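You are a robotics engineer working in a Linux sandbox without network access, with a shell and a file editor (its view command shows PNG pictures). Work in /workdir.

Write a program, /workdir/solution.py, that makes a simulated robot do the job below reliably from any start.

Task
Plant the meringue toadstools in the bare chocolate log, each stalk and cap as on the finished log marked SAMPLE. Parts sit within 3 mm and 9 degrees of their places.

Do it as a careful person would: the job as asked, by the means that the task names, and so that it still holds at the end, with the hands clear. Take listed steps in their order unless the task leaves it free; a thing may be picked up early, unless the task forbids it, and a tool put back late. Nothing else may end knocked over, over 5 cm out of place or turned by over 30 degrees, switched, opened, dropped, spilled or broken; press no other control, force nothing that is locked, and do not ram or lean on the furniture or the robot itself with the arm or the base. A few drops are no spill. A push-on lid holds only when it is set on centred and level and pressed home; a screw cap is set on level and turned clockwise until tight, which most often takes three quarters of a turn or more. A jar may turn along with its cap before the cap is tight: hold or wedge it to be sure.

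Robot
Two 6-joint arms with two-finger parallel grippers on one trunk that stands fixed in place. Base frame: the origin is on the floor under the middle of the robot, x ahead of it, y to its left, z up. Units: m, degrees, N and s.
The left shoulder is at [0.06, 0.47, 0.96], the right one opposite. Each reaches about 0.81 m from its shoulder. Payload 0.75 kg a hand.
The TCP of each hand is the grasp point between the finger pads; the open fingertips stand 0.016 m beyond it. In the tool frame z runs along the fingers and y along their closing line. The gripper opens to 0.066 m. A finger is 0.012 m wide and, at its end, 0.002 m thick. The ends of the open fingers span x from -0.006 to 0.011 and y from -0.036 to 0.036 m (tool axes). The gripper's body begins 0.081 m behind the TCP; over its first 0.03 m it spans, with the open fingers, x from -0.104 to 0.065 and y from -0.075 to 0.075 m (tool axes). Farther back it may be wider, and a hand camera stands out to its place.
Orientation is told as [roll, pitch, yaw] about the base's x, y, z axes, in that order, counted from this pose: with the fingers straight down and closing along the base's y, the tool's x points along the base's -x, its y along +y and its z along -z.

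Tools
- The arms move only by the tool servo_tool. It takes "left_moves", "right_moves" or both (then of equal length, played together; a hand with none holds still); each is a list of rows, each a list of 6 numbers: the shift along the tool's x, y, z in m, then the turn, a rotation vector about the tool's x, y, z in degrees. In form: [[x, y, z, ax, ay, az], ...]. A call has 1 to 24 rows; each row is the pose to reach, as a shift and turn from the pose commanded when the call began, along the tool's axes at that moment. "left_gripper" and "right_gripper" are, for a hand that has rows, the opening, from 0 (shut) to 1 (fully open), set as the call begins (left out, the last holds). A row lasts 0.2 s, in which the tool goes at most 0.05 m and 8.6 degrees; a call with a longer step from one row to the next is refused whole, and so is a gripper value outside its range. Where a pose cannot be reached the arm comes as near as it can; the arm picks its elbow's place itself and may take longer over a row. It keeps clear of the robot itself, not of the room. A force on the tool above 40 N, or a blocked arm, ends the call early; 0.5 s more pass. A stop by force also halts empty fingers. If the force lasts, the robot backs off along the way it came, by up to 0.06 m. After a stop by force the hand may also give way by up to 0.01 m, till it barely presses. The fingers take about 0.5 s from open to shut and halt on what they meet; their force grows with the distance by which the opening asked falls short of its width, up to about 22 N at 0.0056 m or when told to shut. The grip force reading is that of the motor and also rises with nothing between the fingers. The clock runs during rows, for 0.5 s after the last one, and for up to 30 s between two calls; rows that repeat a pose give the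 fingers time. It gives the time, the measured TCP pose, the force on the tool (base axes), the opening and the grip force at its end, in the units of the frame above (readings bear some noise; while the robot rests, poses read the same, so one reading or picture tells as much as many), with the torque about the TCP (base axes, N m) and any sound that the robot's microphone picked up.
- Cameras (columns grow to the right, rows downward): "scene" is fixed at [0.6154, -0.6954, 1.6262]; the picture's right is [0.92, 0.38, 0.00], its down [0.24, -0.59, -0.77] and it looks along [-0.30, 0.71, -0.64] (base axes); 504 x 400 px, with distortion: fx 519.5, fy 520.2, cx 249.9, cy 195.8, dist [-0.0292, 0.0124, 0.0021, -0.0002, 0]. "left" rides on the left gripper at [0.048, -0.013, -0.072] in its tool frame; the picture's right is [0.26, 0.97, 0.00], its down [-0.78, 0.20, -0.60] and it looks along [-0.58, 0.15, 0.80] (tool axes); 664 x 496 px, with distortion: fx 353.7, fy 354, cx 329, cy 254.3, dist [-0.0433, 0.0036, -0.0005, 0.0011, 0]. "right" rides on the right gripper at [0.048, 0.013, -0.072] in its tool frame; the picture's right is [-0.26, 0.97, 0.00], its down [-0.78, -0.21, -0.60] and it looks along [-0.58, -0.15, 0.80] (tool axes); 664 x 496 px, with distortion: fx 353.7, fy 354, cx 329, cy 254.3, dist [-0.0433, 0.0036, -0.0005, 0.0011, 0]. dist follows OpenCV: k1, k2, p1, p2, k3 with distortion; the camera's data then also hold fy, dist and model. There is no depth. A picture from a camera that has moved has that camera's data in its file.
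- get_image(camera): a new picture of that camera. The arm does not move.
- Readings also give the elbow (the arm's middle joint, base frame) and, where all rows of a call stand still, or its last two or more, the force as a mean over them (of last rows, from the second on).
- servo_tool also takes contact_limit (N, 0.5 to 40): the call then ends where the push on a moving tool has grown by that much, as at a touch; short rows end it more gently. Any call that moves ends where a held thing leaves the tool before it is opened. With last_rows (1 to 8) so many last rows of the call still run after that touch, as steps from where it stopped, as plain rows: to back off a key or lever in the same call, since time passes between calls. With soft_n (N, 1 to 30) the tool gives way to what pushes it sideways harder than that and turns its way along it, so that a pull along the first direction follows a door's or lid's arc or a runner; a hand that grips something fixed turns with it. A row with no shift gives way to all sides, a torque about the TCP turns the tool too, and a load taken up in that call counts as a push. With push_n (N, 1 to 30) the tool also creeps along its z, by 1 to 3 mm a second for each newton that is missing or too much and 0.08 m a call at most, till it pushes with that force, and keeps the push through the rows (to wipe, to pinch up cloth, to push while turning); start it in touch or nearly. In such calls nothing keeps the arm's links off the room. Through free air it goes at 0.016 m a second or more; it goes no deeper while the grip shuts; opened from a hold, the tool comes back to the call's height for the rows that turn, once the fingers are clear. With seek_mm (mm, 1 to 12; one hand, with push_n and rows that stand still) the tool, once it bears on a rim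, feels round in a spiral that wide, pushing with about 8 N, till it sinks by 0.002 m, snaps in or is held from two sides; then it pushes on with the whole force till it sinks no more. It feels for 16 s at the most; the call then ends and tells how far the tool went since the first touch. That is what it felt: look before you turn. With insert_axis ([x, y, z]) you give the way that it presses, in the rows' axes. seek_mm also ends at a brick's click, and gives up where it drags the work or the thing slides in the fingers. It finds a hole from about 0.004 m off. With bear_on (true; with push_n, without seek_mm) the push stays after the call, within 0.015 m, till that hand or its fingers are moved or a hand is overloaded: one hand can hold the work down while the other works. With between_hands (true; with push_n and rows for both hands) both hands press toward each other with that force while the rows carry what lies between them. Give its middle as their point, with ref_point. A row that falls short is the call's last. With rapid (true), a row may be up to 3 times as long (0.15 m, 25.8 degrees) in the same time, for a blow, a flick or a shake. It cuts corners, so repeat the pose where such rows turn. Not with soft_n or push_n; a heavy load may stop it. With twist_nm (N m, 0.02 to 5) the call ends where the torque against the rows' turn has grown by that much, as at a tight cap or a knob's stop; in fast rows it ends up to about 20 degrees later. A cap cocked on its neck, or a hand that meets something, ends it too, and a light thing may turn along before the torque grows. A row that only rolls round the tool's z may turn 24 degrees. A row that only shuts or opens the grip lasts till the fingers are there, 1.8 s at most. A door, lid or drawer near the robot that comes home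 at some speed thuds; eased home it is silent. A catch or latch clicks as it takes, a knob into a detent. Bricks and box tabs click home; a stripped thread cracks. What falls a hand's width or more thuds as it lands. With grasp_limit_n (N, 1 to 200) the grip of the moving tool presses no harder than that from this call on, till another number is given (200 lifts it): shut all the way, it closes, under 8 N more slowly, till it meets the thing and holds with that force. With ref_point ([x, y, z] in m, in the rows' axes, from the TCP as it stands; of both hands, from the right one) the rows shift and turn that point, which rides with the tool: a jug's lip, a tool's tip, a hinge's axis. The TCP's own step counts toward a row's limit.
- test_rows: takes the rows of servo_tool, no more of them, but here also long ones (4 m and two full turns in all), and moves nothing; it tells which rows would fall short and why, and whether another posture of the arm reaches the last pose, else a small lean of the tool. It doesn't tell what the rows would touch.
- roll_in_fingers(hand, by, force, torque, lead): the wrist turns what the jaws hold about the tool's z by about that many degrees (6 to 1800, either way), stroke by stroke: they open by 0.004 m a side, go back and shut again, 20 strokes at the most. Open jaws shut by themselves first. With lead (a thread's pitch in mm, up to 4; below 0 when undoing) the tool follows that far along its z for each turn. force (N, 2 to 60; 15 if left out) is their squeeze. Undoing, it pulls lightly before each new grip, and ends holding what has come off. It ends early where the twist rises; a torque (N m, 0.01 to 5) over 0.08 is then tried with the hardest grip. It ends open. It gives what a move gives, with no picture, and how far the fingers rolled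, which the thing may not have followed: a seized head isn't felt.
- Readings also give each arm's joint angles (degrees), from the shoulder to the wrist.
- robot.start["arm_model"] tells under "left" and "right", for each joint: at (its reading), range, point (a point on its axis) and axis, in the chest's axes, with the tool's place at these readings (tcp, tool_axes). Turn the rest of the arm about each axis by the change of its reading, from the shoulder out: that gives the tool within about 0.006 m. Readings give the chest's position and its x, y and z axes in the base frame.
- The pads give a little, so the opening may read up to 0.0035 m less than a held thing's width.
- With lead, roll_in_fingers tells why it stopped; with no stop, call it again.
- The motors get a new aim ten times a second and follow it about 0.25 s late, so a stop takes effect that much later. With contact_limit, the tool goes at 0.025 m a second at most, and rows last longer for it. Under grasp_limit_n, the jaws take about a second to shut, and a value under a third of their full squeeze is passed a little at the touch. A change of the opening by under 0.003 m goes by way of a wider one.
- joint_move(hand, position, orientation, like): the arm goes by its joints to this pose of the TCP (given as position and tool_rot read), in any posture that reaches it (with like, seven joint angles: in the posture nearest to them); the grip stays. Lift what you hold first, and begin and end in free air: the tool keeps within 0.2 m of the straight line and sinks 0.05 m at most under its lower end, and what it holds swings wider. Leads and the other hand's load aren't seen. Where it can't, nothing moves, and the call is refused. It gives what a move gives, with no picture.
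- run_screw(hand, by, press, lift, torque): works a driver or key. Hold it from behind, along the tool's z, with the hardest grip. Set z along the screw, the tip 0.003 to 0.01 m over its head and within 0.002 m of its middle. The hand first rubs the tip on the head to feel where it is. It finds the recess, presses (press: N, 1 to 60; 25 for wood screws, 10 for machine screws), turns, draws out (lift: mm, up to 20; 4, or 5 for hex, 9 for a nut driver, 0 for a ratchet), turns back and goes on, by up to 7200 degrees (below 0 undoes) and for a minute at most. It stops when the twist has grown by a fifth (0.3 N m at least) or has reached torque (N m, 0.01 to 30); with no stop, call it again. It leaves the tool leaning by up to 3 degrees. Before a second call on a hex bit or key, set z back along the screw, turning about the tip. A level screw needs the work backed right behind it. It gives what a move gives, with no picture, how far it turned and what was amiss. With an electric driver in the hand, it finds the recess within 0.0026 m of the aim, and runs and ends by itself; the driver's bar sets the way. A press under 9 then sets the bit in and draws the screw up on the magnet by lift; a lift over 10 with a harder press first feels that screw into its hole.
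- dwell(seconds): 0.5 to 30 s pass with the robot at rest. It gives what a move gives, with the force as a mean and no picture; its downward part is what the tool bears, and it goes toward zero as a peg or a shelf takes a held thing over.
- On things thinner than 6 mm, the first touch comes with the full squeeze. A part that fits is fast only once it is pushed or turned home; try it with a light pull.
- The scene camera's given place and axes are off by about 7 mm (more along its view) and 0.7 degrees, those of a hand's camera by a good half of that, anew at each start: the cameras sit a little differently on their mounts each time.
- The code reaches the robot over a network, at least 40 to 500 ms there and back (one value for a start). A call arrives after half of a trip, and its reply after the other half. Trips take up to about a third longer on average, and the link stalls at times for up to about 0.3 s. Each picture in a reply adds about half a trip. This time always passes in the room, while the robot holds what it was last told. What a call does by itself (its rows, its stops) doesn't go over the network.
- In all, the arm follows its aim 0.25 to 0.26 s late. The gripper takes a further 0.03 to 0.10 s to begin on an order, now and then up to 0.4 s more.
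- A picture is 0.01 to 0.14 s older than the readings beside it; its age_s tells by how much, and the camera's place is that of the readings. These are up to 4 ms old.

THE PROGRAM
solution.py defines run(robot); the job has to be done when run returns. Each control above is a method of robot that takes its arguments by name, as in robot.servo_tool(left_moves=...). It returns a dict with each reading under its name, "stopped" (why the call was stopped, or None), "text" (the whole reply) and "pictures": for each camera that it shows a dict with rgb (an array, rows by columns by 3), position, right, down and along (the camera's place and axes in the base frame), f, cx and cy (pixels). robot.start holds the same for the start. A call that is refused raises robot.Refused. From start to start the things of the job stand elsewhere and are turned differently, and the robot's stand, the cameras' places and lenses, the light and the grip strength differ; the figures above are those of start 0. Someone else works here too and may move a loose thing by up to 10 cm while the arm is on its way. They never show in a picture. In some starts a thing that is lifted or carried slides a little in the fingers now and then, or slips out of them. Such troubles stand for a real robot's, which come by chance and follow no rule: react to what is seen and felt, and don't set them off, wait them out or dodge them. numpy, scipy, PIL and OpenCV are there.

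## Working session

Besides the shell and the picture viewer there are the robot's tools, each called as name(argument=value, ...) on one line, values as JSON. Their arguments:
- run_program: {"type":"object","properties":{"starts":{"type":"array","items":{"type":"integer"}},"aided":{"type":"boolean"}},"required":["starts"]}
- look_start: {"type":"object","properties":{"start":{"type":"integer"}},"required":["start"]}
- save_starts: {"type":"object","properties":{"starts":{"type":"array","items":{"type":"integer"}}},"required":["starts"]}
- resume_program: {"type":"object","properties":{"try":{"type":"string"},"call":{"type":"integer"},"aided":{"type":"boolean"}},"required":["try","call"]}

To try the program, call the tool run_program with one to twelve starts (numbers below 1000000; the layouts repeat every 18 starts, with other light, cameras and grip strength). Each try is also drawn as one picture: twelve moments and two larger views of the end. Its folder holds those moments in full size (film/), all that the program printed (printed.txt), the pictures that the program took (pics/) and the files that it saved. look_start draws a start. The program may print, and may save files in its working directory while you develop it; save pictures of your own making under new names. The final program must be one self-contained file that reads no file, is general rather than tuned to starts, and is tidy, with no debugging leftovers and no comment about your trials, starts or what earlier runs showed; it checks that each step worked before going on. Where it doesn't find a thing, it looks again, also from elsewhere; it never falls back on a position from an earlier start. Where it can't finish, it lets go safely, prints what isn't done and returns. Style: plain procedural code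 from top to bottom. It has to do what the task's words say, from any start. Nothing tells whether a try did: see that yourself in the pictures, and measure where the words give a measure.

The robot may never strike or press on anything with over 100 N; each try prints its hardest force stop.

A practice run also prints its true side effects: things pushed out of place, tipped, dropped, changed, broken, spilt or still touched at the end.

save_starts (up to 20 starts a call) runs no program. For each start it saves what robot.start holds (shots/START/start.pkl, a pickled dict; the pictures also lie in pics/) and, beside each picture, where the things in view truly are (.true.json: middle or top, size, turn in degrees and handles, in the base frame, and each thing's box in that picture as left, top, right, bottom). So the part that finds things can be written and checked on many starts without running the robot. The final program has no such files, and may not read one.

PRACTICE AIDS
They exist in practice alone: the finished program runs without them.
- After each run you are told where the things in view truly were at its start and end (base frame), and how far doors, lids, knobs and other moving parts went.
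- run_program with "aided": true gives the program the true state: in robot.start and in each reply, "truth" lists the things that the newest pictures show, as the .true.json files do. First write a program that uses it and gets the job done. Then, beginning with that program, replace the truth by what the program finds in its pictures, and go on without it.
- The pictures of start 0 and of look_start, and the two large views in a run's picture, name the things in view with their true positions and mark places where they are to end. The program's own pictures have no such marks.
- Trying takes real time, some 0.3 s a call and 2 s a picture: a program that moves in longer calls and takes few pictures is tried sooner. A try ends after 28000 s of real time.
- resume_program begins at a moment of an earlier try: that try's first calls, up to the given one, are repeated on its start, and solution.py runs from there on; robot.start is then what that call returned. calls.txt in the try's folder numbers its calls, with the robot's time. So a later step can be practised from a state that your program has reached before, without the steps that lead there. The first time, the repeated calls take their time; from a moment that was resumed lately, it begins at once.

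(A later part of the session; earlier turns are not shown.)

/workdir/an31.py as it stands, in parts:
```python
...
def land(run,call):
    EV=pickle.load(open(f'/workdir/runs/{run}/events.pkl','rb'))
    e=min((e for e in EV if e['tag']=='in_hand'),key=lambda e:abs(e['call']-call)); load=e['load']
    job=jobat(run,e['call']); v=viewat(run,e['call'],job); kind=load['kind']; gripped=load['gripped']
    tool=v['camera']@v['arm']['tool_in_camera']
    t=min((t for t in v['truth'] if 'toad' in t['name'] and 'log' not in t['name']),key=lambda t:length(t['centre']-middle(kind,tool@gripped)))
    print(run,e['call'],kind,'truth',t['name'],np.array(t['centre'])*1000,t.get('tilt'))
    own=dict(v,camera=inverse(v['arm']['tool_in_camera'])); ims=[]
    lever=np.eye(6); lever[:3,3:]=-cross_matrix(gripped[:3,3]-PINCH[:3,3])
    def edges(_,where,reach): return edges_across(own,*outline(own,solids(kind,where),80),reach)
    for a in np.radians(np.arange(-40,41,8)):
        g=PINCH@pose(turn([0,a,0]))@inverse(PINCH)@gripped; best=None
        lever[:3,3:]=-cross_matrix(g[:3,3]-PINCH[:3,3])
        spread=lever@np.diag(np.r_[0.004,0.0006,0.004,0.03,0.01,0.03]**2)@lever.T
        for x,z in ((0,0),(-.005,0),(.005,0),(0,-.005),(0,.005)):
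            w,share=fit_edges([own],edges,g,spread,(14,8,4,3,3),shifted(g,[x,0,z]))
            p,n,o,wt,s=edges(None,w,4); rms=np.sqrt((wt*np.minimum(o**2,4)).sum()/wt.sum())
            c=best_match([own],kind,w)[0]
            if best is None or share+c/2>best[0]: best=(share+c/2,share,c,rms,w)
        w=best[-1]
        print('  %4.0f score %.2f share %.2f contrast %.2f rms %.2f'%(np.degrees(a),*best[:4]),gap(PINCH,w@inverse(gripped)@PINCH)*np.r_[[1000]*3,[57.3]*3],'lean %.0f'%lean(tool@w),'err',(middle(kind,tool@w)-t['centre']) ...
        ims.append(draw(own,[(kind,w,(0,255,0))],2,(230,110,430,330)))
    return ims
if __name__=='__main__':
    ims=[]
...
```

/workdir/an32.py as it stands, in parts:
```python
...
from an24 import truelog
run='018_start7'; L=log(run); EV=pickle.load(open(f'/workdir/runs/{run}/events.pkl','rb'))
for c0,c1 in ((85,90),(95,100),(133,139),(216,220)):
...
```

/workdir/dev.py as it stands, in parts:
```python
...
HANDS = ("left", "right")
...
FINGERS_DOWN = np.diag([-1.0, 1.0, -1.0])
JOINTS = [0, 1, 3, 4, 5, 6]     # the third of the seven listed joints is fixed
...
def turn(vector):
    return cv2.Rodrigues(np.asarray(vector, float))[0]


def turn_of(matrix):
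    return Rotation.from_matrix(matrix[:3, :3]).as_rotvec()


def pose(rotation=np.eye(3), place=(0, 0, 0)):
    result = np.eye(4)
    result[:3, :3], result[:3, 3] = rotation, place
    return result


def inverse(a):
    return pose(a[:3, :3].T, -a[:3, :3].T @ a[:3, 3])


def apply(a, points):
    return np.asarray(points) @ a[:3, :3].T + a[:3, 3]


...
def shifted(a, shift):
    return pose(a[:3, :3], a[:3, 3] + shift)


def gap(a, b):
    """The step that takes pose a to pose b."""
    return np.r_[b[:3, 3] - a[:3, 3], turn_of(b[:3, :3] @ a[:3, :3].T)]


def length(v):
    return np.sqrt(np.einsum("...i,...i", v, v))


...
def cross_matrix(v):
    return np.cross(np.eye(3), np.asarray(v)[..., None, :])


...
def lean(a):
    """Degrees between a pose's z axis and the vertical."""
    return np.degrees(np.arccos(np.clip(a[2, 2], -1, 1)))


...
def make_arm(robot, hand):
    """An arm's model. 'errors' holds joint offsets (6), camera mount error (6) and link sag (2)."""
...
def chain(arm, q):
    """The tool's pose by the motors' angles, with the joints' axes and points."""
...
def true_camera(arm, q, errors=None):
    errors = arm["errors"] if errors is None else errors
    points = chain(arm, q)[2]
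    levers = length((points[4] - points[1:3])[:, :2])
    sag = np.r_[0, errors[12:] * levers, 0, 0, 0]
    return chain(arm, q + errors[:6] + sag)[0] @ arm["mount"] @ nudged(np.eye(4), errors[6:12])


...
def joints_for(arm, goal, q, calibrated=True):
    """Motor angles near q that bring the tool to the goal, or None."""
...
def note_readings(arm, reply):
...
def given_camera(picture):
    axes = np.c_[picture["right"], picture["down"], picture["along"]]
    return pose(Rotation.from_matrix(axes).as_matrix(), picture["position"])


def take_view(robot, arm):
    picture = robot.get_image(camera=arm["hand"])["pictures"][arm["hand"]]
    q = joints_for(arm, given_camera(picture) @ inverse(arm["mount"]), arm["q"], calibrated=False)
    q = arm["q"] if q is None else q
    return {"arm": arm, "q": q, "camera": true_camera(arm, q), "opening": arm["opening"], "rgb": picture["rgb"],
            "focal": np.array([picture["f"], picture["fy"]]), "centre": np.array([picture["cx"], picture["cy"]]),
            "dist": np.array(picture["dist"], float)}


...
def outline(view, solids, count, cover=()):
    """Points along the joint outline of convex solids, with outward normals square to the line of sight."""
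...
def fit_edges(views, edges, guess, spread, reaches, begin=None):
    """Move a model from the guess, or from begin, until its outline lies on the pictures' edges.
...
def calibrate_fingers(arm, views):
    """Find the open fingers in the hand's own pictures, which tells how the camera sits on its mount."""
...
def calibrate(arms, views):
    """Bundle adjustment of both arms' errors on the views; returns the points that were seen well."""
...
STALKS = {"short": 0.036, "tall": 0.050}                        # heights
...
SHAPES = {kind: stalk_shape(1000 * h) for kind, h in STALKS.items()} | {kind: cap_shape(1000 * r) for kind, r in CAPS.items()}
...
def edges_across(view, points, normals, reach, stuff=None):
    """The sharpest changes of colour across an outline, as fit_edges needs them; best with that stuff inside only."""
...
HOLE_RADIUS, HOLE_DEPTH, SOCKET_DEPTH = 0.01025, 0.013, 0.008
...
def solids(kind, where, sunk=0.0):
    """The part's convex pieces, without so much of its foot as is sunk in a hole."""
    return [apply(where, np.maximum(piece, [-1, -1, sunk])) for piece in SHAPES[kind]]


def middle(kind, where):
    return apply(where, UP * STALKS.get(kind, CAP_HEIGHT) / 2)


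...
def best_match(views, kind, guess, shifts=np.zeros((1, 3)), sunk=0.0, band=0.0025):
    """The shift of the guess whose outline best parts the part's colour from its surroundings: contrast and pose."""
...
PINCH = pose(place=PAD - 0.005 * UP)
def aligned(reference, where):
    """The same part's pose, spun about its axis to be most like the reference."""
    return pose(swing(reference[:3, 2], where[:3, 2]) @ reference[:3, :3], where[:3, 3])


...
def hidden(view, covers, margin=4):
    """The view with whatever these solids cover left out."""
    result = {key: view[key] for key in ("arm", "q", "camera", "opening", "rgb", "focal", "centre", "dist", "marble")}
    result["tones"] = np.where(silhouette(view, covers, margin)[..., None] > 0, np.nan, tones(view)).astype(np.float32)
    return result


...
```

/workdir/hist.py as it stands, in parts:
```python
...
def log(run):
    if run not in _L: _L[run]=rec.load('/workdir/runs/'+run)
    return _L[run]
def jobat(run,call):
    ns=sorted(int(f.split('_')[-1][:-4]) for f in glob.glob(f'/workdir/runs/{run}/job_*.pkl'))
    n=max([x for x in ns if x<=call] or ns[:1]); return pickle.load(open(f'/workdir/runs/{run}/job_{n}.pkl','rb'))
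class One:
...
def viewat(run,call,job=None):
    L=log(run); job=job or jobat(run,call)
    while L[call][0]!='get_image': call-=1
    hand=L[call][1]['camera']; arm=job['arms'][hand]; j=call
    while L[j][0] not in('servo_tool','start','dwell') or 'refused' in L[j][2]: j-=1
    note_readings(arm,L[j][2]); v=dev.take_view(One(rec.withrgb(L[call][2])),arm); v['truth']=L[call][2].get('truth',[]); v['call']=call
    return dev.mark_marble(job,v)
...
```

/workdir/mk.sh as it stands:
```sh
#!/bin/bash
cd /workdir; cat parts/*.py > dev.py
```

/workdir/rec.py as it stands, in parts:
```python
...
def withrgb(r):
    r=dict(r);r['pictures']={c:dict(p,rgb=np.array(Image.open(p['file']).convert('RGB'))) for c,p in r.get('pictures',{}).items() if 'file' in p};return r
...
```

```bash
cd /workdir; cat > an34.py <<'E'
"""mount as implied by reply and picture; joint readings against both"""
from hist import *
import sys
np.set_printoptions(precision=2,suppress=True,linewidth=200)
run=sys.argv[1]; H=sys.argv[2]
L=log(run); job=jobat(run,60); A=[]
for c in range(1,len(L)):
    if L[c][0]=='get_image' and L[c-1][0]=='servo_tool' and L[c][1]['camera']==H:
        hand=H; arm=job['arms'][hand]; r=L[c-1][2]; p=L[c][2]['pictures'][hand]
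        axes = Rotation.from_euler("xyz", r[hand + "_tool_rot"], degrees=True).as_matrix() @ FINGERS_DOWN
        T=pose(axes,r[hand+'_position']); C=given_camera(p)@inverse(arm['mount']); J=chain(arm,np.radians(r[hand+'_joint angles'])[JOINTS])[0]
        f=lambda a,b:gap(a,b)*np.r_[[1000]*3,[57.3]*3]
        print(c,T[:3,3],'cam-reply',f(T,C),'| reply-joints',f(J,T),'| cam-joints',f(J,C)[:3]); A.append(np.r_[f(T,C),f(J,T),f(J,C)])
print(np.std(A,0).reshape(3,6)); print(np.mean(A,0).reshape(3,6))
print(L[5][2].keys(), L[4][2].keys())
E
python an34.py 018_start6 right
```

```text
26 [ 0.26 -0.44  1.16] cam-reply [-0.08  0.01  0.44 -0.08 -0.02 -0.01] | reply-joints [ 0.12  0.36 -0.26  0.01  0.03  0.03] | cam-joints [0.05 0.36 0.18]
28 [ 0.42 -0.44  1.13] cam-reply [ 0.16 -0.34 -0.04 -0.04 -0.01 -0.05] | reply-joints [-0.29 -0.2   0.42 -0.   -0.06 -0.06] | cam-joints [-0.13 -0.53  0.37]
30 [ 0.4  -0.38  1.14] cam-reply [ 2.12 -1.01  0.48  0.15  0.03 -0.04] | reply-joints [-0.36 -0.24 -0.14  0.06 -0.02  0.03] | cam-joints [ 1.77 -1.26  0.34]
32 [ 0.44 -0.28  1.09] cam-reply [-0.57 -0.64 -0.91  0.05 -0.   -0.02] | reply-joints [ 0.01 -0.03 -0.33  0.   -0.    0.03] | cam-joints [-0.56 -0.67 -1.24]
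34 [ 0.42 -0.2   1.12] cam-reply [ 0.42 -0.92 -0.28  0.05 -0.04 -0.03] | reply-joints [-0.46  0.2  -0.18  0.03  0.06  0.06] | cam-joints [-0.04 -0.73 -0.45]
36 [ 0.34 -0.18  1.12] cam-reply [ 0.05  1.12  0.04 -0.05  0.04 -0.03] | reply-joints [ 0.07  0.08  0.3   0.03  0.03 -0.01] | cam-joints [0.12 1.2  0.34]
38 [ 0.25 -0.16  1.15] cam-reply [ 0.06 -0.21  0.1  -0.04  0.02 -0.05] | reply-joints [ 0.06  0.02 -0.37 -0.01  0.04 -0.01] | cam-joints [ 0.12 -0.19 -0.27]
40 [ 0.3  -0.08  1.08] cam-reply [ 0.69 -1.32 -0.69  0.16  0.   -0.04] | reply-joints [-0.55  0.04 -0.14  0.02  0.02  0.03] | cam-joints [ 0.14 -1.28 -0.83]
42 [ 0.4  -0.12  1.12] cam-reply [ 1.41 -1.64 -0.29  0.24  0.01 -0.08] | reply-joints [-0.2   0.1   0.13 -0.01  0.05  0.05] | cam-joints [ 1.21 -1.53 -0.16]
44 [ 0.47 -0.12  1.08] cam-reply [ 0.65 -1.54 -1.19  0.03 -0.09 -0.1 ] | reply-joints [-0.38  0.11 -0.48  0.01  0.06  0.06] | cam-joints [ 0.27 -1.43 -1.68]
132 [ 0.36 -0.25  0.99] cam-reply [-0.37 -0.62 -1.09  0.05 -0.03 -0.08] | reply-joints [-0.39 -0.34 -0.33 -0.    0.05 -0.02] | cam-joints [-0.77 -0.96 -1.42]
134 [ 0.38 -0.25  0.96] cam-reply [ 0.   -0.79 -1.26 -0.12 -0.2   0.13] | reply-joints [-0.67  0.03 -0.18  0.01  0.01  0.11] | cam-joints [-0.67 -0.76 -1.44]
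140 [0.47 0.   1.01] cam-reply [ 0.71 -1.57 -0.88  0.14 -0.01 -0.02] | reply-joints [-0.2  -0.21 -0.37  0.03  0.02 -0.04] | cam-joints [ 0.52 -1.78 -1.25]
142 [0.48 0.02 0.99] cam-reply [ 0.53 -1.57 -0.93  0.13  0.02 -0.08] | reply-joints [ 0.12 -0.17  0.1   0.09 -0.05  0.05] | cam-joints [ 0.65 -1.74 -0.82]
149 [0.48 0.02 0.96] cam-reply [ 0.67 -1.45 -1.15  0.09  0.02 -0.03] | reply-joints [ 0.06 -0.13  0.12  0.12 -0.02 -0.07] | cam-joints [ 0.72 -1.59 -1.03]
152 [0.48 0.01 0.99] cam-reply [ 0.83 -1.54 -1.29  0.18  0.05  0.04] | reply-joints [-0.15 -0.41  0.17 -0.05 -0.06 -0.06] | cam-joints [ 0.68 -1.95 -1.12]
184 [ 0.49 -0.09  0.99] cam-reply [-0.31 -0.4  -1.4   0.1  -0.05 -0.08] | reply-joints [-0.08 -0.45 -0.26 -0.03  0.07 -0.01] | cam-joints [-0.39 -0.85 -1.66]
186 [ 0.54 -0.08  0.94] cam-reply [-0.75 -0.62 -1.77  0.09  0.01  0.  ] | reply-joints [-0.04  0.1  -0.32  0.02  0.03 -0.08] | cam-joints [-0.79 -0.52 -2.09]
193 [0.45 0.05 1.  ] cam-reply [-0.07 -1.37 -1.64  0.15  0.03 -0.03] | reply-joints [ 0.28  0.03 -0.12 -0.04 -0.01 -0.02] | cam-joints [ 0.22 -1.33 -1.76]
195 [0.46 0.06 0.99] cam-reply [-0.18 -1.3  -1.25  0.15  0.01 -0.09] | reply-joints [ 0.16 -0.28 -0.48 -0.04 -0.    0.  ] | cam-joints [-0.02 -1.58 -1.73]
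203 [0.46 0.06 0.97] cam-reply [-0.25 -1.17 -1.7   0.13 -0.05 -0.1 ] | reply-joints [ 0.27 -0.01 -0.01 -0.03  0.02  0.08] | cam-joints [ 0.02 -1.18 -1.71]
206 [0.44 0.05 1.  ] cam-reply [-0.22 -0.98 -1.27  0.14  0.04 -0.04] | reply-joints [ 0.02  0.02 -0.18  0.08 -0.03  0.01] | cam-joints [-0.2  -0.97 -1.45]
311 [ 0.24 -0.46  1.16] cam-reply [ 0.24  0.53  0.36 -0.08  0.09  0.06] | reply-joints [-0.22 -0.09 -0.25 -0.   -0.05 -0.12] | cam-joints [0.02 0.44 0.12]
313 [ 0.4  -0.46  1.13] cam-reply [-0.14  0.38  0.21 -0.04 -0.03 -0.04] | reply-joints [-0.16  0.21 -0.19 -0.02  0.11  0.04] | cam-joints [-0.31  0.58  0.02]
315 [ 0.38 -0.4   1.14] cam-reply [ 1.59 -1.08  0.3   0.21 -0.03  0.  ] | reply-joints [-0.07 -0.39  0.07 -0.04 -0.04 -0.02] | cam-joints [ 1.52 -1.47  0.37]
318 [ 0.42 -0.3   1.09] cam-reply [-0.59  0.37 -0.68  0.02  0.02  0.01] | reply-joints [-0.42 -0.02 -0.18  0.02  0.   -0.04] | cam-joints [-1.01  0.35 -0.85]
320 [ 0.4  -0.22  1.12] cam-reply [ 0.19 -0.51  0.06  0.07  0.02  0.03] | reply-joints [-0.01 -0.3   0.17 -0.   -0.13 -0.1 ] | cam-joints [ 0.18 -0.81  0.23]
322 [ 0.32 -0.2   1.12] cam-reply [ 0.2   1.43  0.19 -0.02  0.11 -0.  ] | reply-joints [ 0.16  0.26  0.01  0.03 -0.03  0.03] | cam-joints [0.37 1.69 0.2 ]
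324 [ 0.23 -0.18  1.15] cam-reply [0.17 0.05 0.36 0.02 0.04 0.03] | reply-joints [-0.23  0.3  -0.42 -0.06 -0.04 -0.03] | cam-joints [-0.05  0.34 -0.06]
326 [ 0.28 -0.1   1.08] cam-reply [-0.26 -1.76 -0.47 -0.02  0.08 -0.01] | reply-joints [ 0.06  0.08 -0.16 -0.02 -0.02 -0.02] | cam-joints [-0.2  -1.69 -0.63]
328 [ 0.38 -0.14  1.12] cam-reply [ 1.41 -1.59  0.13  0.21  0.01 -0.07] | reply-joints [-0.38  0.07 -0.55 -0.05  0.08  0.03] | cam-joints [ 1.04 -1.52 -0.42]
330 [ 0.45 -0.14  1.08] cam-reply [-0.35 -0.99 -0.97  0.12  0.04 -0.03] | reply-joints [-0.12 -0.06  0.29 -0.01 -0.08 -0.04] | cam-joints [-0.47 -1.06 -0.68]
[[0.66 0.82 0.71 0.09 0.06 0.05]
 [0.24 0.21 0.24 0.04 0.05 0.05]
 [0.64 0.9  0.76 0.1  0.06 0.06]]
[[ 0.25 -0.72 -0.58  0.07  0.   -0.03]
 [-0.12 -0.04 -0.13  0.    0.   -0.  ]
 [ 0.12 -0.76 -0.71  0.07  0.   -0.03]]
dict_keys(['stopped', 'text', 'taken', 'truth', 'pictures']) dict_keys(['stopped', 'text', 't', 'left_position', 'left_tool_rot', 'left_contact_force', 'left_ft_torque', 'left_grip_width', 'left_finger_force', 'left_joint angles', 'left_elbow', 'right_position', 'right_tool_rot', 'right_contact_force', 'right_ft_torque', 'right_grip_width', 'right_finger_force', 'right_joint angles', 'right_elbow', "left joints allow a turn about the tool's z of", 'chest position', 'chest axes', 'truth', 'pictures'])
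```

```bash
cd /workdir; cat > an35.py <<'E'
from hist import *
import sys
np.set_printoptions(precision=2,suppress=True,linewidth=200)
for run in sys.argv[1:]:
  L=log(run); job=jobat(run,60)
  for hand in HANDS:
    Ts,Cs=[],[]
    for c in range(1,len(L)):
        if L[c][0]=='get_image' and L[c-1][0]=='servo_tool' and L[c][1]['camera']==hand:
            r=L[c-1][2]; p=L[c][2]['pictures'][hand]
            axes = Rotation.from_euler("xyz", r[hand + "_tool_rot"], degrees=True).as_matrix() @ FINGERS_DOWN
            Ts.append(pose(axes,r[hand+'_position'])); Cs.append(given_camera(p))
    Ts=np.array(Ts);Cs=np.array(Cs); n=len(Ts)
    d=(Cs[:,:3,3]-Ts[:,:3,3]).ravel()
    A=np.concatenate([Ts[:,:3,:3],np.tile(np.eye(3),(n,1,1))],2).reshape(-1,6)
    x=np.linalg.lstsq(A,d,rcond=None)[0]; res=(A@x-d).reshape(-1,3)*1000
    x0=np.linalg.lstsq(A[:,:3],d,rcond=None)[0]; res0=(A[:,:3]@x0-d).reshape(-1,3)*1000
    M=job['arms'][hand]['mount']
    w=np.array([turn_of(C[:3,:3]@(T@M)[:3,:3].T) for T,C in zip(Ts,Cs)]).ravel()
    y=np.linalg.lstsq(A,w,rcond=None)[0]; rr=np.degrees(A@y-w).reshape(-1,3)
    print(run,hand,n,'mount',x[:3]*1000,'base',x[3:]*1000,'res',res.std(0),'max',np.abs(res).max(0),'| without',res0.std(0),'| rot base',np.degrees(y[3:]),'res',rr.std(0),np.degrees(w).reshape(-1,3).std(0))
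E
python an35.py 018_start7 018_start10 018_start3 018_start4 018_start6 018_start8 | cut -c1-250; cat start0/pics/000_right.json | head -c 900
```

```text
018_start7 left 72 mount [ 48.35 -12.77 -72.39] base [-0.39 -0.41  0.65] res [0.17 0.17 0.16] max [0.48 0.64 0.38] | without [0.33 0.25 0.16] | rot base [ 0.06 -0.06 -0.08] res [0.05 0.04 0.05] [0.06 0.05 0.05]
018_start7 right 69 mount [ 48.33  12.86 -72.36] base [ 1.04 -1.18 -1.35] res [0.18 0.2  0.18] max [0.61 0.83 0.54] | without [0.76 0.43 0.18] | rot base [ 0.08 -0.05 -0.08] res [0.07 0.06 0.06] [0.07 0.07 0.06]
018_start10 left 57 mount [ 48.29 -12.85 -72.35] base [-0.44 -0.21  0.6 ] res [0.12 0.16 0.2 ] max [0.36 0.49 0.73] | without [0.24 0.26 0.21] | rot base [ 0.02 -0.02 -0.08] res [0.05 0.06 0.06] [0.06 0.06 0.06]
018_start10 right 104 mount [ 48.27  12.76 -72.46] base [ 0.75 -1.15 -1.28] res [0.17 0.18 0.2 ] max [0.46 0.81 1.03] | without [0.65 0.37 0.21] | rot base [ 0.02 -0.03  0.  ] res [0.06 0.05 0.04] [0.06 0.05 0.04]
018_start3 left 76 mount [ 48.38 -12.84 -72.35] base [-0.6   0.32  0.76] res [0.15 0.15 0.15] max [0.38 0.39 0.6 ] | without [0.26 0.24 0.2 ] | rot base [-0.03  0.    0.06] res [0.03 0.03 0.03] [0.03 0.03 0.03]
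018_start3 right 26 mount [ 48.37  12.78 -72.31] base [-0.79 -1.68 -1.57] res [0.15 0.15 0.18] max [0.34 0.34 0.36] | without [0.94 0.58 0.38] | rot base [-0.02  0.    0.04] res [0.03 0.04 0.03] [0.04 0.05 0.03]
018_start4 left 42 mount [ 48.26 -12.83 -72.53] base [ 0.1  -0.4   0.37] res [0.17 0.2  0.21] max [0.41 0.5  0.6 ] | without [0.31 0.2  0.23] | rot base [ 0.03 -0.02  0.08] res [0.08 0.04 0.04] [0.08 0.04 0.04]
018_start4 right 73 mount [ 48.36  12.8  -72.42] base [ 1.18  0.38 -1.1 ] res [0.18 0.17 0.22] max [0.61 0.47 0.89] | without [0.44 0.45 0.32] | rot base [-0.01 -0.    0.07] res [0.05 0.06 0.03] [0.05 0.07 0.03]
018_start6 left 68 mount [ 48.34 -12.79 -72.48] base [ 0.21 -0.62  0.57] res [0.21 0.2  0.18] max [0.73 0.56 0.42] | without [0.32 0.28 0.22] | rot base [0.09 0.1  0.03] res [0.06 0.05 0.04] [0.08 0.07 0.04]
018_start6 right 32 mount [ 48.32  12.83 -72.39] base [ 1.6   0.33 -1.44] res [0.2  0.18 0.17] max [0.54 0.55 0.36] | without [0.57 0.57 0.47] | rot base [0.07 0.11 0.04] res [0.05 0.05 0.05] [0.09 0.06 0.05]
018_start8 left 80 mount [ 48.34 -12.79 -72.54] base [-0.34  0.18  0.35] res [0.14 0.17 0.16] max [0.39 0.39 0.37] | without [0.21 0.2  0.18] | rot base [ 0.05  0.02 -0.03] res [0.03 0.03 0.04] [0.04 0.04 0.04]
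018_start8 right 31 mount [ 48.9   13.01 -72.08] base [-0.59 -0.99 -1.23] res [0.17 0.2  0.16] max [0.48 0.52 0.46] | without [0.53 0.53 0.31] | rot base [ 0.04  0.02 -0.02] res [0.06 0.04 0.03] [0.06 0.04 0.04]
{"position": [0.2539, -0.4558, 1.2298], "right": [0.2599, 0.9656, -0.0009], "down": [0.7788, -0.209, 0.5914], "along": [0.5709, -0.1544, -0.8064], "f": 353.7, "cx": 329.0, "cy": 254.3, "fy": 354.0, "dist": [-0.0433, 0.0036, -0.0005, 0.0011, 0], "model": "radial", "age_s": 0.032}
```

```bash
cd /workdir; cat rec.py | head -70; cat > an36.py <<'E'
"""calibration with the views' postures from picture, reply, or corrected picture"""
from hist import *
import sys,copy
np.set_printoptions(precision=2,suppress=True,linewidth=200)
class Rb:
    Refused=Exception
    def __init__(s,st): s.start=st
    def joint_move(s,**k): return s.start
for run in sys.argv[1:]:
  L=log(run); st=L[0][2]
  for mode in ('picture','reply','fixed','mean'):
    arms={h:make_arm(Rb(st),h) for h in HANDS}; views=[]; bias={}
    for h,a in arms.items():
        if mode!='picture':
            m=np.array([.04833,-.01281*np.sign(a['shoulder'][1]),-.0724]); bias[h]=a['tool'][:3,:3]@(a['mount'][:3,3]-m)
            a['mount'][:3,3]=m; a['tool_in_camera']=inverse(a['mount'])
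    for c in range(1,47):
        if L[c][0]=='get_image':
            h=L[c][1]['camera']; a=arms[h]; note_readings(a,L[c-1][2]); r=rec.withrgb(L[c][2]); r=copy.deepcopy(r)
            if mode!='picture': r['pictures'][h]['position']=np.array(r['pictures'][h]['position'])-bias[h]
            v=take_view(One(r),a)
            if mode=='reply': v['q']=a['q'].copy()
            if mode=='mean': v['q']=(v['q']+a['q'])/2
            v['camera']=true_camera(a,v['q']); views.append(v)
    for a in arms.values(): calibrate_fingers(a,[v for v in views if v['arm'] is a])
    for v in views: v['camera']=true_camera(v['arm'],v['q'])
    dev.print=lambda *a:None
    calibrate(arms,views)
    off=np.array([gap(true_camera(v['arm'],v['q']),v['camera']) for v in views])
    print(run,mode,'off mm',off[:,:3].std(0)*1000,'deg',np.degrees(off[:,3:].std(0)),{h:np.degrees(a['errors'][[0,1,2,3,4,5]]) for h,a in arms.items()}['right'],arms['right']['errors'][6:9]*1000)
E
timeout 550 python an36.py 018_start7 018_start3 018_start6 | cut -c1-250
```

```text
"""dev only: records calls; replays them."""
import pickle,copy,glob,numpy as np
from PIL import Image
class Rec:
    def __init__(s,robot):
        s.r=robot;s.start=robot.start;s.Refused=robot.Refused;s.log=[('start',{},s.strip(robot.start))];s.last=robot.start
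    def strip(s,r):
        r=dict(r);r['pictures']={k:{a:b for a,b in v.items() if a!='rgb'} for k,v in r.get('pictures',{}).items()};return r
    def __getattr__(s,n):
        def f(**kw):
            try: r=getattr(s.r,n)(**kw)
            except s.r.Refused as e:
                s.log.append((n,kw,{'refused':str(e)}));raise
            s.log.append((n,kw,s.strip(r)));s.last=r;return r
        return f
    def save(s): pickle.dump(s.log,open('log.pkl','wb'))
def load(run):
    L=pickle.load(open(run+'/log.pkl','rb'))
    files={c:sorted(glob.glob(f'{run}/pics/*_{c}.png'),key=lambda f:int(f.split('/')[-1].split('_')[0])) for c in('left','right','scene')}
    for n,kw,r in L[::-1]:
        for c,p in r.get('pictures',{}).items():
            if files[c]: p['file']=files[c].pop()
    return L
def withrgb(r):
    r=dict(r);r['pictures']={c:dict(p,rgb=np.array(Image.open(p['file']).convert('RGB'))) for c,p in r.get('pictures',{}).items() if 'file' in p};return r
class End(BaseException):pass
class Replay:
    class Refused(Exception):pass
    def __init__(s,run):
        s.L=load(run);s.i=1;s.start=withrgb(s.L[0][2]);s.last=s.start
    def __getattr__(s,n):
        def f(**kw):
            if s.i>=len(s.L): raise End('end of log')
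            m,k,r=s.L[s.i]
            if m!=n or (n=='get_image' and k!=kw): raise End(f'diverged at call {s.i}: {n} vs {m}')
            s.i+=1
            if 'refused' in r: raise s.Refused(r['refused'])
            s.last=withrgb(r);return s.last
        return f
018_start7 picture off mm [0.25 0.2  0.36] deg [0.05 0.06 0.03] [-1.22 -0.49  0.37  2.89  0.51  1.28] [ 2.61 -3.04  2.19]
018_start7 reply off mm [0.24 0.21 0.35] deg [0.06 0.06 0.04] [-1.31 -0.63  0.45  2.91  0.27  1.28] [ 2.67 -2.88  2.38]
018_start7 fixed off mm [0.27 0.19 0.36] deg [0.05 0.06 0.03] [-1.31 -0.58  0.47  2.9   0.41  1.31] [ 2.5  -3.35  2.63]
018_start7 mean off mm [0.25 0.19 0.35] deg [0.05 0.05 0.03] [-1.31 -0.6   0.46  2.9   0.34  1.3 ] [ 2.59 -3.12  2.5 ]
018_start3 picture off mm [0.16 0.15 0.16] deg [0.02 0.03 0.02] [ 0.03 -0.06  0.1   0.07  0.63 -1.49] [-3.05  0.86  0.21]
018_start3 reply off mm [0.12 0.17 0.18] deg [0.02 0.02 0.02] [-0.   -0.34  0.29  0.05  0.55 -1.36] [-3.31  0.38  0.79]
018_start3 fixed off mm [0.17 0.18 0.19] deg [0.02 0.02 0.02] [ 0.02 -0.21  0.25  0.06  0.58 -1.38] [-3.35  0.53  0.55]
018_start3 mean off mm [0.14 0.16 0.18] deg [0.02 0.02 0.02] [ 0.01 -0.27  0.27  0.06  0.57 -1.37] [-3.33  0.46  0.67]
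018_start6 picture off mm [0.13 0.12 0.17] deg [0.02 0.01 0.01] [ 0.29 -0.29  0.06  0.19 -0.15  3.2 ] [-0.1   2.3  -1.95]
018_start6 reply off mm [0.14 0.11 0.19] deg [0.02 0.02 0.02] [ 0.21 -0.25  0.11  0.25 -0.33  3.13] [ 0.04  1.81 -0.98]
018_start6 fixed off mm [0.13 0.11 0.16] deg [0.02 0.01 0.02] [ 0.21 -0.25  0.11  0.2  -0.31  3.14] [-0.01  1.75 -1.18]
018_start6 mean off mm [0.11 0.1  0.17] deg [0.02 0.02 0.02] [ 0.21 -0.25  0.11  0.22 -0.32  3.14] [ 0.02  1.78 -1.08]
```

```bash
cd /workdir; python - <<'E'
import re
p='parts/30_cam.py'; s=open(p).read()
old=s[s.index('    q = joints_for(arm, given_camera(picture)'):s.index('            "focal"')]
new='''    return {"arm": arm, "q": arm["q"], "camera": true_camera(arm, arm["q"]), "opening": arm["opening"], "rgb": picture["rgb"],
'''
s=s.replace(old,new); open(p,'w').write(s)
E
sed -n 1,16p parts/30_cam.py; grep -n 'arm\["q"\] *[-+]\?=' parts/*.py; cp dev.py dev018.py; ./mk.sh
cat > an37.py <<'E'
"""scores of narrow and scanned in-hand fits at all in_hand events"""
from hist import *
import sys,time
def fits(view,load):
    kind, gripped = load["kind"], load["gripped"]
    own = dict(view, camera=inverse(view["arm"]["tool_in_camera"]))
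    def edges(_, where, reach): return edges_across(own, *outline(own, solids(kind, where), 80), reach)
    def fit(guess, slide, pivot, offset=(0,0,0)):
        lever = np.eye(6); lever[:3, 3:] = -cross_matrix(guess[:3, 3] - PINCH[:3, 3])
        spread = lever @ np.diag(np.r_[slide, 0.0006, slide, 0.03, pivot, 0.03] ** 2) @ lever.T
        where, share = fit_edges([own], edges, guess, spread, (14, 8, 4, 3), shifted(guess, offset))
        return share + best_match([own], kind, where)[0] / 2, aligned(gripped, where), share
    n=fit(gripped,0.001,0.04)
    w=max((fit(PINCH @ pose(turn([0, a, 0])) @ inverse(PINCH) @ gripped, 0.003, 0.04, o) for a in np.arange(-5,6)*0.13 for o in ((0,0,0),(-.005,0,0),(.005,0,0),(0,0,-.005),(0,0,.005))),key=lambda f:f[0])
    return n,w
S=np.r_[[1000]*3,[57.3]*3]
if __name__=='__main__':
  for run in sys.argv[1:]:
    EV=pickle.load(open(f'/workdir/runs/{run}/events.pkl','rb')); target=None
    for e in EV:
        if e['tag']!='in_hand': continue
        load=e['load']; kind=load['kind']; job=jobat(run,e['call']); v=viewat(run,e['call'],job); tool=v['camera']@v['arm']['tool_in_camera']
        t=min((t for t in v['truth'] if 'toad' in t['name'] and 'log' not in t['name']),key=lambda t:length(t['centre']-middle(kind,tool@load['gripped'])))
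        if e['who']=='lodged' and kind in STALKS: v=hidden(v,[apply(load["target"], np.minimum(SHAPES[kind][0], [1, 1, HOLE_DEPTH-.0015]))])
        t0=time.time(); n,w=fits(v,load); g=lambda r:(gap(PINCH,r@inverse(load['gripped'])@PINCH)*S)[[0,2,4]]
        print(run,e['call'],e['who'],kind,'true tilt',t.get('tilt'),'z %.0f'%(t['centre'][2]*1000),'| narrow %.2f (%.2f)'%(n[0],n[2]),g(n[1]),'lean %.0f'%lean(tool@n[1]),'| wide %.2f (%.2f)'%(w[0],w[2]),g(w[1]),'lean %.0f'%lean(tool@w[1]),'%.1fs'%(time.time()-t0),flush=True)
E
(python an37.py 018_start7 018_start10 018_start3 > v/o1.txt &) ; python an37.py 018_start4 018_start6 018_start8 > v/o2.txt; sleep 20; cat v/o1.txt v/o2.txt | wc -l;  cat v/o1.txt v/o2.txt | awk '{n=$12; w=0; for(i=1;i<=NF;i++) if($i=="wide") w=$(i+1); if (n<1.05 || w-n>0.06) print}' | cut -c1-190
```

```text
# ---------------------------------------------------------------- pictures

def given_camera(picture):
    axes = np.c_[picture["right"], picture["down"], picture["along"]]
    return pose(Rotation.from_matrix(axes).as_matrix(), picture["position"])


def take_view(robot, arm):
    picture = robot.get_image(camera=arm["hand"])["pictures"][arm["hand"]]
    return {"arm": arm, "q": arm["q"], "camera": true_camera(arm, arm["q"]), "opening": arm["opening"], "rgb": picture["rgb"],
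            "focal": np.array([picture["f"], picture["fy"]]), "centre": np.array([picture["cx"], picture["cy"]]),
            "dist": np.array(picture["dist"], float)}


def project(view, points):
    local = apply(inverse(view["camera"]), points)
parts/20_arm.py:110:    arm["q"] = read if exact is None else exact
218
018_start7 65 lodged short true tilt 1 z 944 | narrow 1.09 (0.94) [ 0.1 -0.1  0.1] lean 0 | wide 1.16 (1.00) [0.6 0.1 6.8] lean 7 1.7s
018_start7 90 lodged short true tilt 1 z 940 | narrow 0.93 (0.80) [0.2 0.2 0.1] lean 3 | wide 1.10 (0.98) [ -2.    0.5 -14.6] lean 12 1.7s
018_start7 100 lodged short true tilt 1 z 940 | narrow 0.94 (0.80) [ 0.5  0.2 -0.1] lean 5 | wide 0.98 (0.87) [ -1.1  -0.4 -14.9] lean 10 1.5s
018_start7 103 bring short true tilt 7 z 984 | narrow 0.69 (0.49) [ 0.4  0.1 -0.1] lean 3 | wide 1.25 (1.00) [  0.1   0.2 -13.1] lean 10 1.8s
018_start7 141 bring short true tilt 23 z 995 | narrow 0.64 (0.52) [-0.   0.1  0.2] lean 1 | wide 1.17 (0.93) [-7.1 -0.2 21.8] lean 22 1.6s
018_start7 143 bring short true tilt 26 z 968 | narrow 0.61 (0.51) [0.1 0.2 0.4] lean 4 | wide 1.26 (1.00) [-7.  -0.6 21.4] lean 24 1.6s
018_start7 145 bring short true tilt 21 z 987 | narrow 1.05 (0.84) [-0.4 -0.   0.7] lean 2 | wide 1.17 (0.98) [-1.7  1.1 15. ] lean 15 1.6s
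018_start7 147 bring short true tilt 20 z 940 | narrow 0.97 (0.79) [-0.4 -0.1  0.9] lean 1 | wide 1.14 (0.97) [-1.7  1.1 14.7] lean 14 1.4s
018_start7 239 lodged tall true tilt 2 z 949 | narrow 1.07 (0.94) [-0.  -0.5 -0.1] lean 1 | wide 1.17 (1.00) [-0.2 -2.2 -6.6] lean 5 1.8s
018_start7 256 bring tall true tilt 1 z 1000 | narrow 1.05 (0.75) [-1.  -0.1 -0.1] lean 0 | wide 1.30 (1.00) [-3.9  1.5  4.4] lean 5 2.0s
018_start7 258 bring tall true tilt 1 z 978 | narrow 1.23 (0.93) [-1.9 -0.7 -0.8] lean 2 | wide 1.30 (1.00) [-3.9  1.5  4.6] lean 4 1.7s
018_start7 411 lodged brown true tilt 2 z 975 | narrow 1.09 (0.79) [-0.1 -0.7  0.5] lean 3 | wide 1.20 (0.93) [ 0.4 -2.5 -0.1] lean 2 1.8s
018_start10 151 lodged tall true tilt 4 z 948 | narrow 1.02 (0.95) [0.2 0.5 0.4] lean 3 | wide 1.02 (0.95) [-0.1  0.6  7.2] lean 9 1.8s
018_start10 195 bring yellow true tilt 1 z 979 | narrow 1.12 (0.80) [-1.2 -0.3  0.1] lean 2 | wide 1.30 (0.98) [-2.   0.5  0.9] lean 0 1.3s
018_start10 219 bring yellow true tilt 4 z 993 | narrow 1.22 (0.89) [-1.1 -0.1 -1.1] lean 1 | wide 1.31 (0.98) [-1.5  0.8 -1.1] lean 1 1.2s
018_start10 289 bring short true tilt 2 z 980 | narrow 0.61 (0.50) [-0.4 -0.1  0.3] lean 1 | wide 0.90 (0.75) [ 5.   0.1 15.4] lean 16 1.8s
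018_start10 291 bring short true tilt 1 z 935 | narrow 0.65 (0.47) [-0.3 -0.2 -0.1] lean 0 | wide 0.97 (0.80) [ 2.2 -1.8 29.5] lean 30 1.7s
018_start10 294 bring short true tilt 11 z 981 | narrow 0.69 (0.56) [ 0.2 -0.2  0.5] lean 1 | wide 0.89 (0.77) [ 1.5 -0.1 14.5] lean 15 1.6s
018_start10 297 bring short true tilt 7 z 989 | narrow 0.91 (0.70) [0.1 0.  0.1] lean 0 | wide 0.94 (0.71) [ 1.1  2.3 -8. ] lean 8 1.4s
018_start10 299 bring short true tilt 6 z 940 | narrow 0.92 (0.75) [ 0.1 -0.1  0.2] lean 0 | wide 0.98 (0.78) [ 1.   1.5 -6.9] lean 7 1.5s
018_start10 390 bring red true tilt 0 z 1014 | narrow 1.18 (0.85) [-0.2 -0.4 -0. ] lean 0 | wide 1.30 (0.95) [-0.1  2.7  4.8] lean 5 1.2s
018_start10 392 bring red true tilt 0 z 998 | narrow 1.19 (0.85) [-0.2  0.1  0.2] lean 1 | wide 1.25 (0.93) [-0.9  1.1 -3.5] lean 4 1.3s
018_start3 79 bring short true tilt 0 z 969 | narrow 1.18 (0.91) [0.7 0.3 0.2] lean 0 | wide 1.25 (0.98) [ 0.7  0.5 -0.1] lean 0 1.4s
018_start3 89 lodged short true tilt 1 z 941 | narrow 1.01 (1.00) [0.5 0.4 0. ] lean 1 | wide 1.01 (1.00) [0.5 0.5 0.1] lean 1 1.2s
018_start3 110 lodged tall true tilt 2 z 948 | narrow 1.00 (0.91) [ 0.5  0.5 -0.7] lean 1 | wide 1.00 (0.91) [-0.5  0.1 -7.1] lean 6 1.4s
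018_start3 135 lodged tall true tilt 3 z 950 | narrow 0.65 (0.64) [-0.   0.2 -0.2] lean 1 | wide 0.90 (0.90) [-0.2 -1.   7.4] lean 8 1.5s
018_start3 167 lodged tall true tilt 0 z 947 | narrow 0.89 (0.74) [-0.3 -0.1 -0.3] lean 2 | wide 1.11 (0.95) [-1.2  0.9 -0.5] lean 2 1.3s
018_start3 184 bring red true tilt 0 z 997 | narrow 1.22 (0.87) [ 0.2  0.7 -0.7] lean 1 | wide 1.34 (0.98) [-0.4  2.1 -2.3] lean 2 1.2s
018_start3 186 bring red true tilt 1 z 980 | narrow 1.18 (0.84) [ 0.2  0.6 -0.8] lean 0 | wide 1.34 (0.98) [-0.3  2.  -2.2] lean 1 1.1s
018_start3 213 lodged yellow true tilt 0 z 960 | narrow 1.17 (0.86) [0.4 0.1 1.2] lean 1 | wide 1.25 (0.93) [ 1.1 -1.3  4.1] lean 4 1.1s
018_start3 234 lodged yellow true tilt 3 z 976 | narrow 1.24 (0.89) [-0.2  0.3 -0.5] lean 2 | wide 1.30 (0.95) [-0.4  1.  -1.3] lean 1 1.1s
018_start3 249 bring brown true tilt 8 z 1007 | narrow 0.91 (0.62) [ 0.8  0.2 -0.2] lean 1 | wide 0.98 (0.67) [0.9 1.7 5.1] lean 6 1.2s
018_start3 251 bring brown true tilt 6 z 1014 | narrow 0.97 (0.67) [ 0.  -0.1 -0.2] lean 2 | wide 1.10 (0.83) [-1.2  1.5 -7.4] lean 8 1.1s
018_start3 259 lodged brown true tilt 2 z 976 | narrow 1.02 (0.74) [-0.   0.   0.5] lean 1 | wide 1.25 (0.97) [ 0.1  0.8 -3.1] lean 4 1.1s
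018_start3 283 lodged red true tilt 1 z 974 | narrow 1.20 (0.87) [-0.3  0.4  1.2] lean 2 | wide 1.27 (0.92) [-1.   2.3 -4. ] lean 4 1.2s
018_start4 60 bring short true tilt 90 z 978 | narrow 1.03 (0.82) [-0.  -0.3 -1.3] lean 91 | wide 1.10 (0.89) [-0.1  0.9 -6.1] lean 86 1.7s
018_start4 62 bring short true tilt 92 z 931 | narrow 1.03 (0.80) [-0.  -0.4 -1.2] lean 92 | wide 1.14 (0.91) [-0.1  0.9 -6. ] lean 87 1.8s
018_start4 91 lodged short true tilt 7 z 943 | narrow 0.95 (0.90) [-0.5 -0.2 -0.1] lean 2 | wide 1.05 (0.94) [ -1.3   1.2 -22. ] lean 20 1.7s
018_start4 112 bring short true tilt 93 z 931 | narrow 1.18 (0.94) [-1.2 -0.2 -0.7] lean 92 | wide 1.24 (1.00) [-1.7  0.9 -1.4] lean 91 1.8s
018_start4 135 bring short true tilt 1 z 989 | narrow 1.15 (0.92) [-0.4 -0.8 -0.5] lean 1 | wide 1.21 (0.98) [  1.4  -2.3 -12.8] lean 13 1.6s
018_start4 189 lodged tall true tilt 1 z 950 | narrow 1.05 (0.86) [-0.8 -0.4  0.5] lean 1 | wide 1.18 (0.95) [-1.8  0.2  0.4] lean 1 1.6s
018_start4 207 bring tall true tilt 0 z 1002 | narrow 1.13 (0.90) [0.6 0.  1.3] lean 1 | wide 1.20 (0.96) [-0.3  0.8  5.7] lean 6 1.7s
018_start4 216 lodged tall true tilt 3 z 947 | narrow 1.02 (0.90) [-0.   0.1  0.4] lean 1 | wide 0.99 (0.91) [-0.9 -0.3 -6.6] lean 6 1.7s
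018_start4 238 bring tall true tilt 1 z 1003 | narrow 1.01 (0.89) [-1.2 -0.9 -0.8] lean 2 | wide 1.03 (0.91) [-0.7 -1.1 -7.1] lean 8 1.8s
018_start4 240 bring tall true tilt 1 z 973 | narrow 0.83 (0.68) [-0.7 -0.5  0.1] lean 1 | wide 1.06 (0.90) [-1.4 -0.9 -0.8] lean 0 1.9s
018_start4 243 lodged tall true tilt 5 z 950 | narrow 0.78 (0.73) [-0.5 -0.3 -0.3] lean 5 | wide 0.98 (0.90) [-2.1 -0.1  0.3] lean 5 1.9s
018_start4 331 bring yellow true tilt 1 z 990 | narrow 1.16 (0.83) [-1.7 -0.4  0.4] lean 1 | wide 1.27 (0.93) [-2.3  1.3 -0.2] lean 1 1.8s
018_start6 149 lodged tall true tilt 2 z 950 | narrow 1.09 (0.90) [-0.6 -0.3  0.4] lean 2 | wide 1.19 (1.00) [-1.9 -0.5 -6.7] lean 6 1.8s
018_start6 193 bring red true tilt 0 z 997 | narrow 1.17 (0.86) [-2.3 -0.6  1. ] lean 1 | wide 1.26 (0.95) [-3.3  2.1 -4.6] lean 5 1.5s
018_start6 203 lodged red true tilt 1 z 959 | narrow 1.26 (0.95) [-2.3 -0.5  1.1] lean 1 | wide 1.32 (1.00) [-1.7 -0.6  4. ] lean 4 1.6s
018_start6 247 bring brown true tilt 2 z 1012 | narrow 1.14 (0.83) [ 0.1  0.3 -0.8] lean 2 | wide 1.21 (0.92) [-0.6  1.4 -5.2] lean 6 1.6s
018_start6 249 bring brown true tilt 1 z 996 | narrow 1.19 (0.90) [ 0.1  0.4 -1.1] lean 0 | wide 1.25 (0.95) [-0.3  1.1 -1.8] lean 1 1.4s
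018_start6 269 bring yellow true tilt 0 z 1013 | narrow 1.26 (0.91) [ 0.4  0.  -0.2] lean 1 | wide 1.34 (1.00) [-0.1  1.4 -5.1] lean 5 1.6s
018_start8 90 bring short true tilt 2 z 983 | narrow 0.76 (0.67) [ 0.1 -0.1  0.5] lean 1 | wide 1.15 (0.98) [ 2.5  1.8 -0.2] lean 0 1.8s
018_start8 126 lodged short true tilt 0 z 941 | narrow 0.84 (0.80) [ 0.2 -0.2 -0.1] lean 1 | wide 0.97 (0.93) [-0.  -0.9 -7.5] lean 6 1.4s
018_start8 168 bring tall true tilt 1 z 1002 | narrow 1.09 (0.90) [-0.3 -0.1 -0.2] lean 1 | wide 1.20 (1.00) [-0.2 -0.8  0.4] lean 1 1.6s
018_start8 170 bring tall true tilt 2 z 972 | narrow 1.13 (0.93) [ 0.6 -0.1 -0.7] lean 2 | wide 1.19 (0.95) [ 0.4 -0.2  5.7] lean 5 1.6s
018_start8 180 lodged tall true tilt 1 z 947 | narrow 1.04 (0.93) [ 0.  -0.  -0.2] lean 1 | wide 1.05 (0.94) [-0.  -0.  -0.3] lean 1 1.8s
018_start8 229 bring tall true tilt 2 z 996 | narrow 1.20 (0.93) [ 0.7 -0.2  0.2] lean 1 | wide 1.28 (1.00) [ 0.9 -1.1  0.1] lean 1 1.6s
018_start8 231 bring tall true tilt 1 z 975 | narrow 1.20 (0.92) [ 0.7 -0.2  0.4] lean 0 | wide 1.26 (0.98) [ 1.  -1.1  0.2] lean 0 1.5s
018_start8 279 bring yellow true tilt 1 z 996 | narrow 1.25 (0.91) [-0.3 -0.2  1.6] lean 2 | wide 1.32 (0.98) [-0.6  1.2 -4.5] lean 4 1.2s
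018_start8 287 lodged yellow true tilt 0 z 961 | narrow 1.24 (0.91) [-0.4 -0.1  1.3] lean 1 | wide 1.32 (0.98) [-1.   1.8 -4.7] lean 5 1.3s
```

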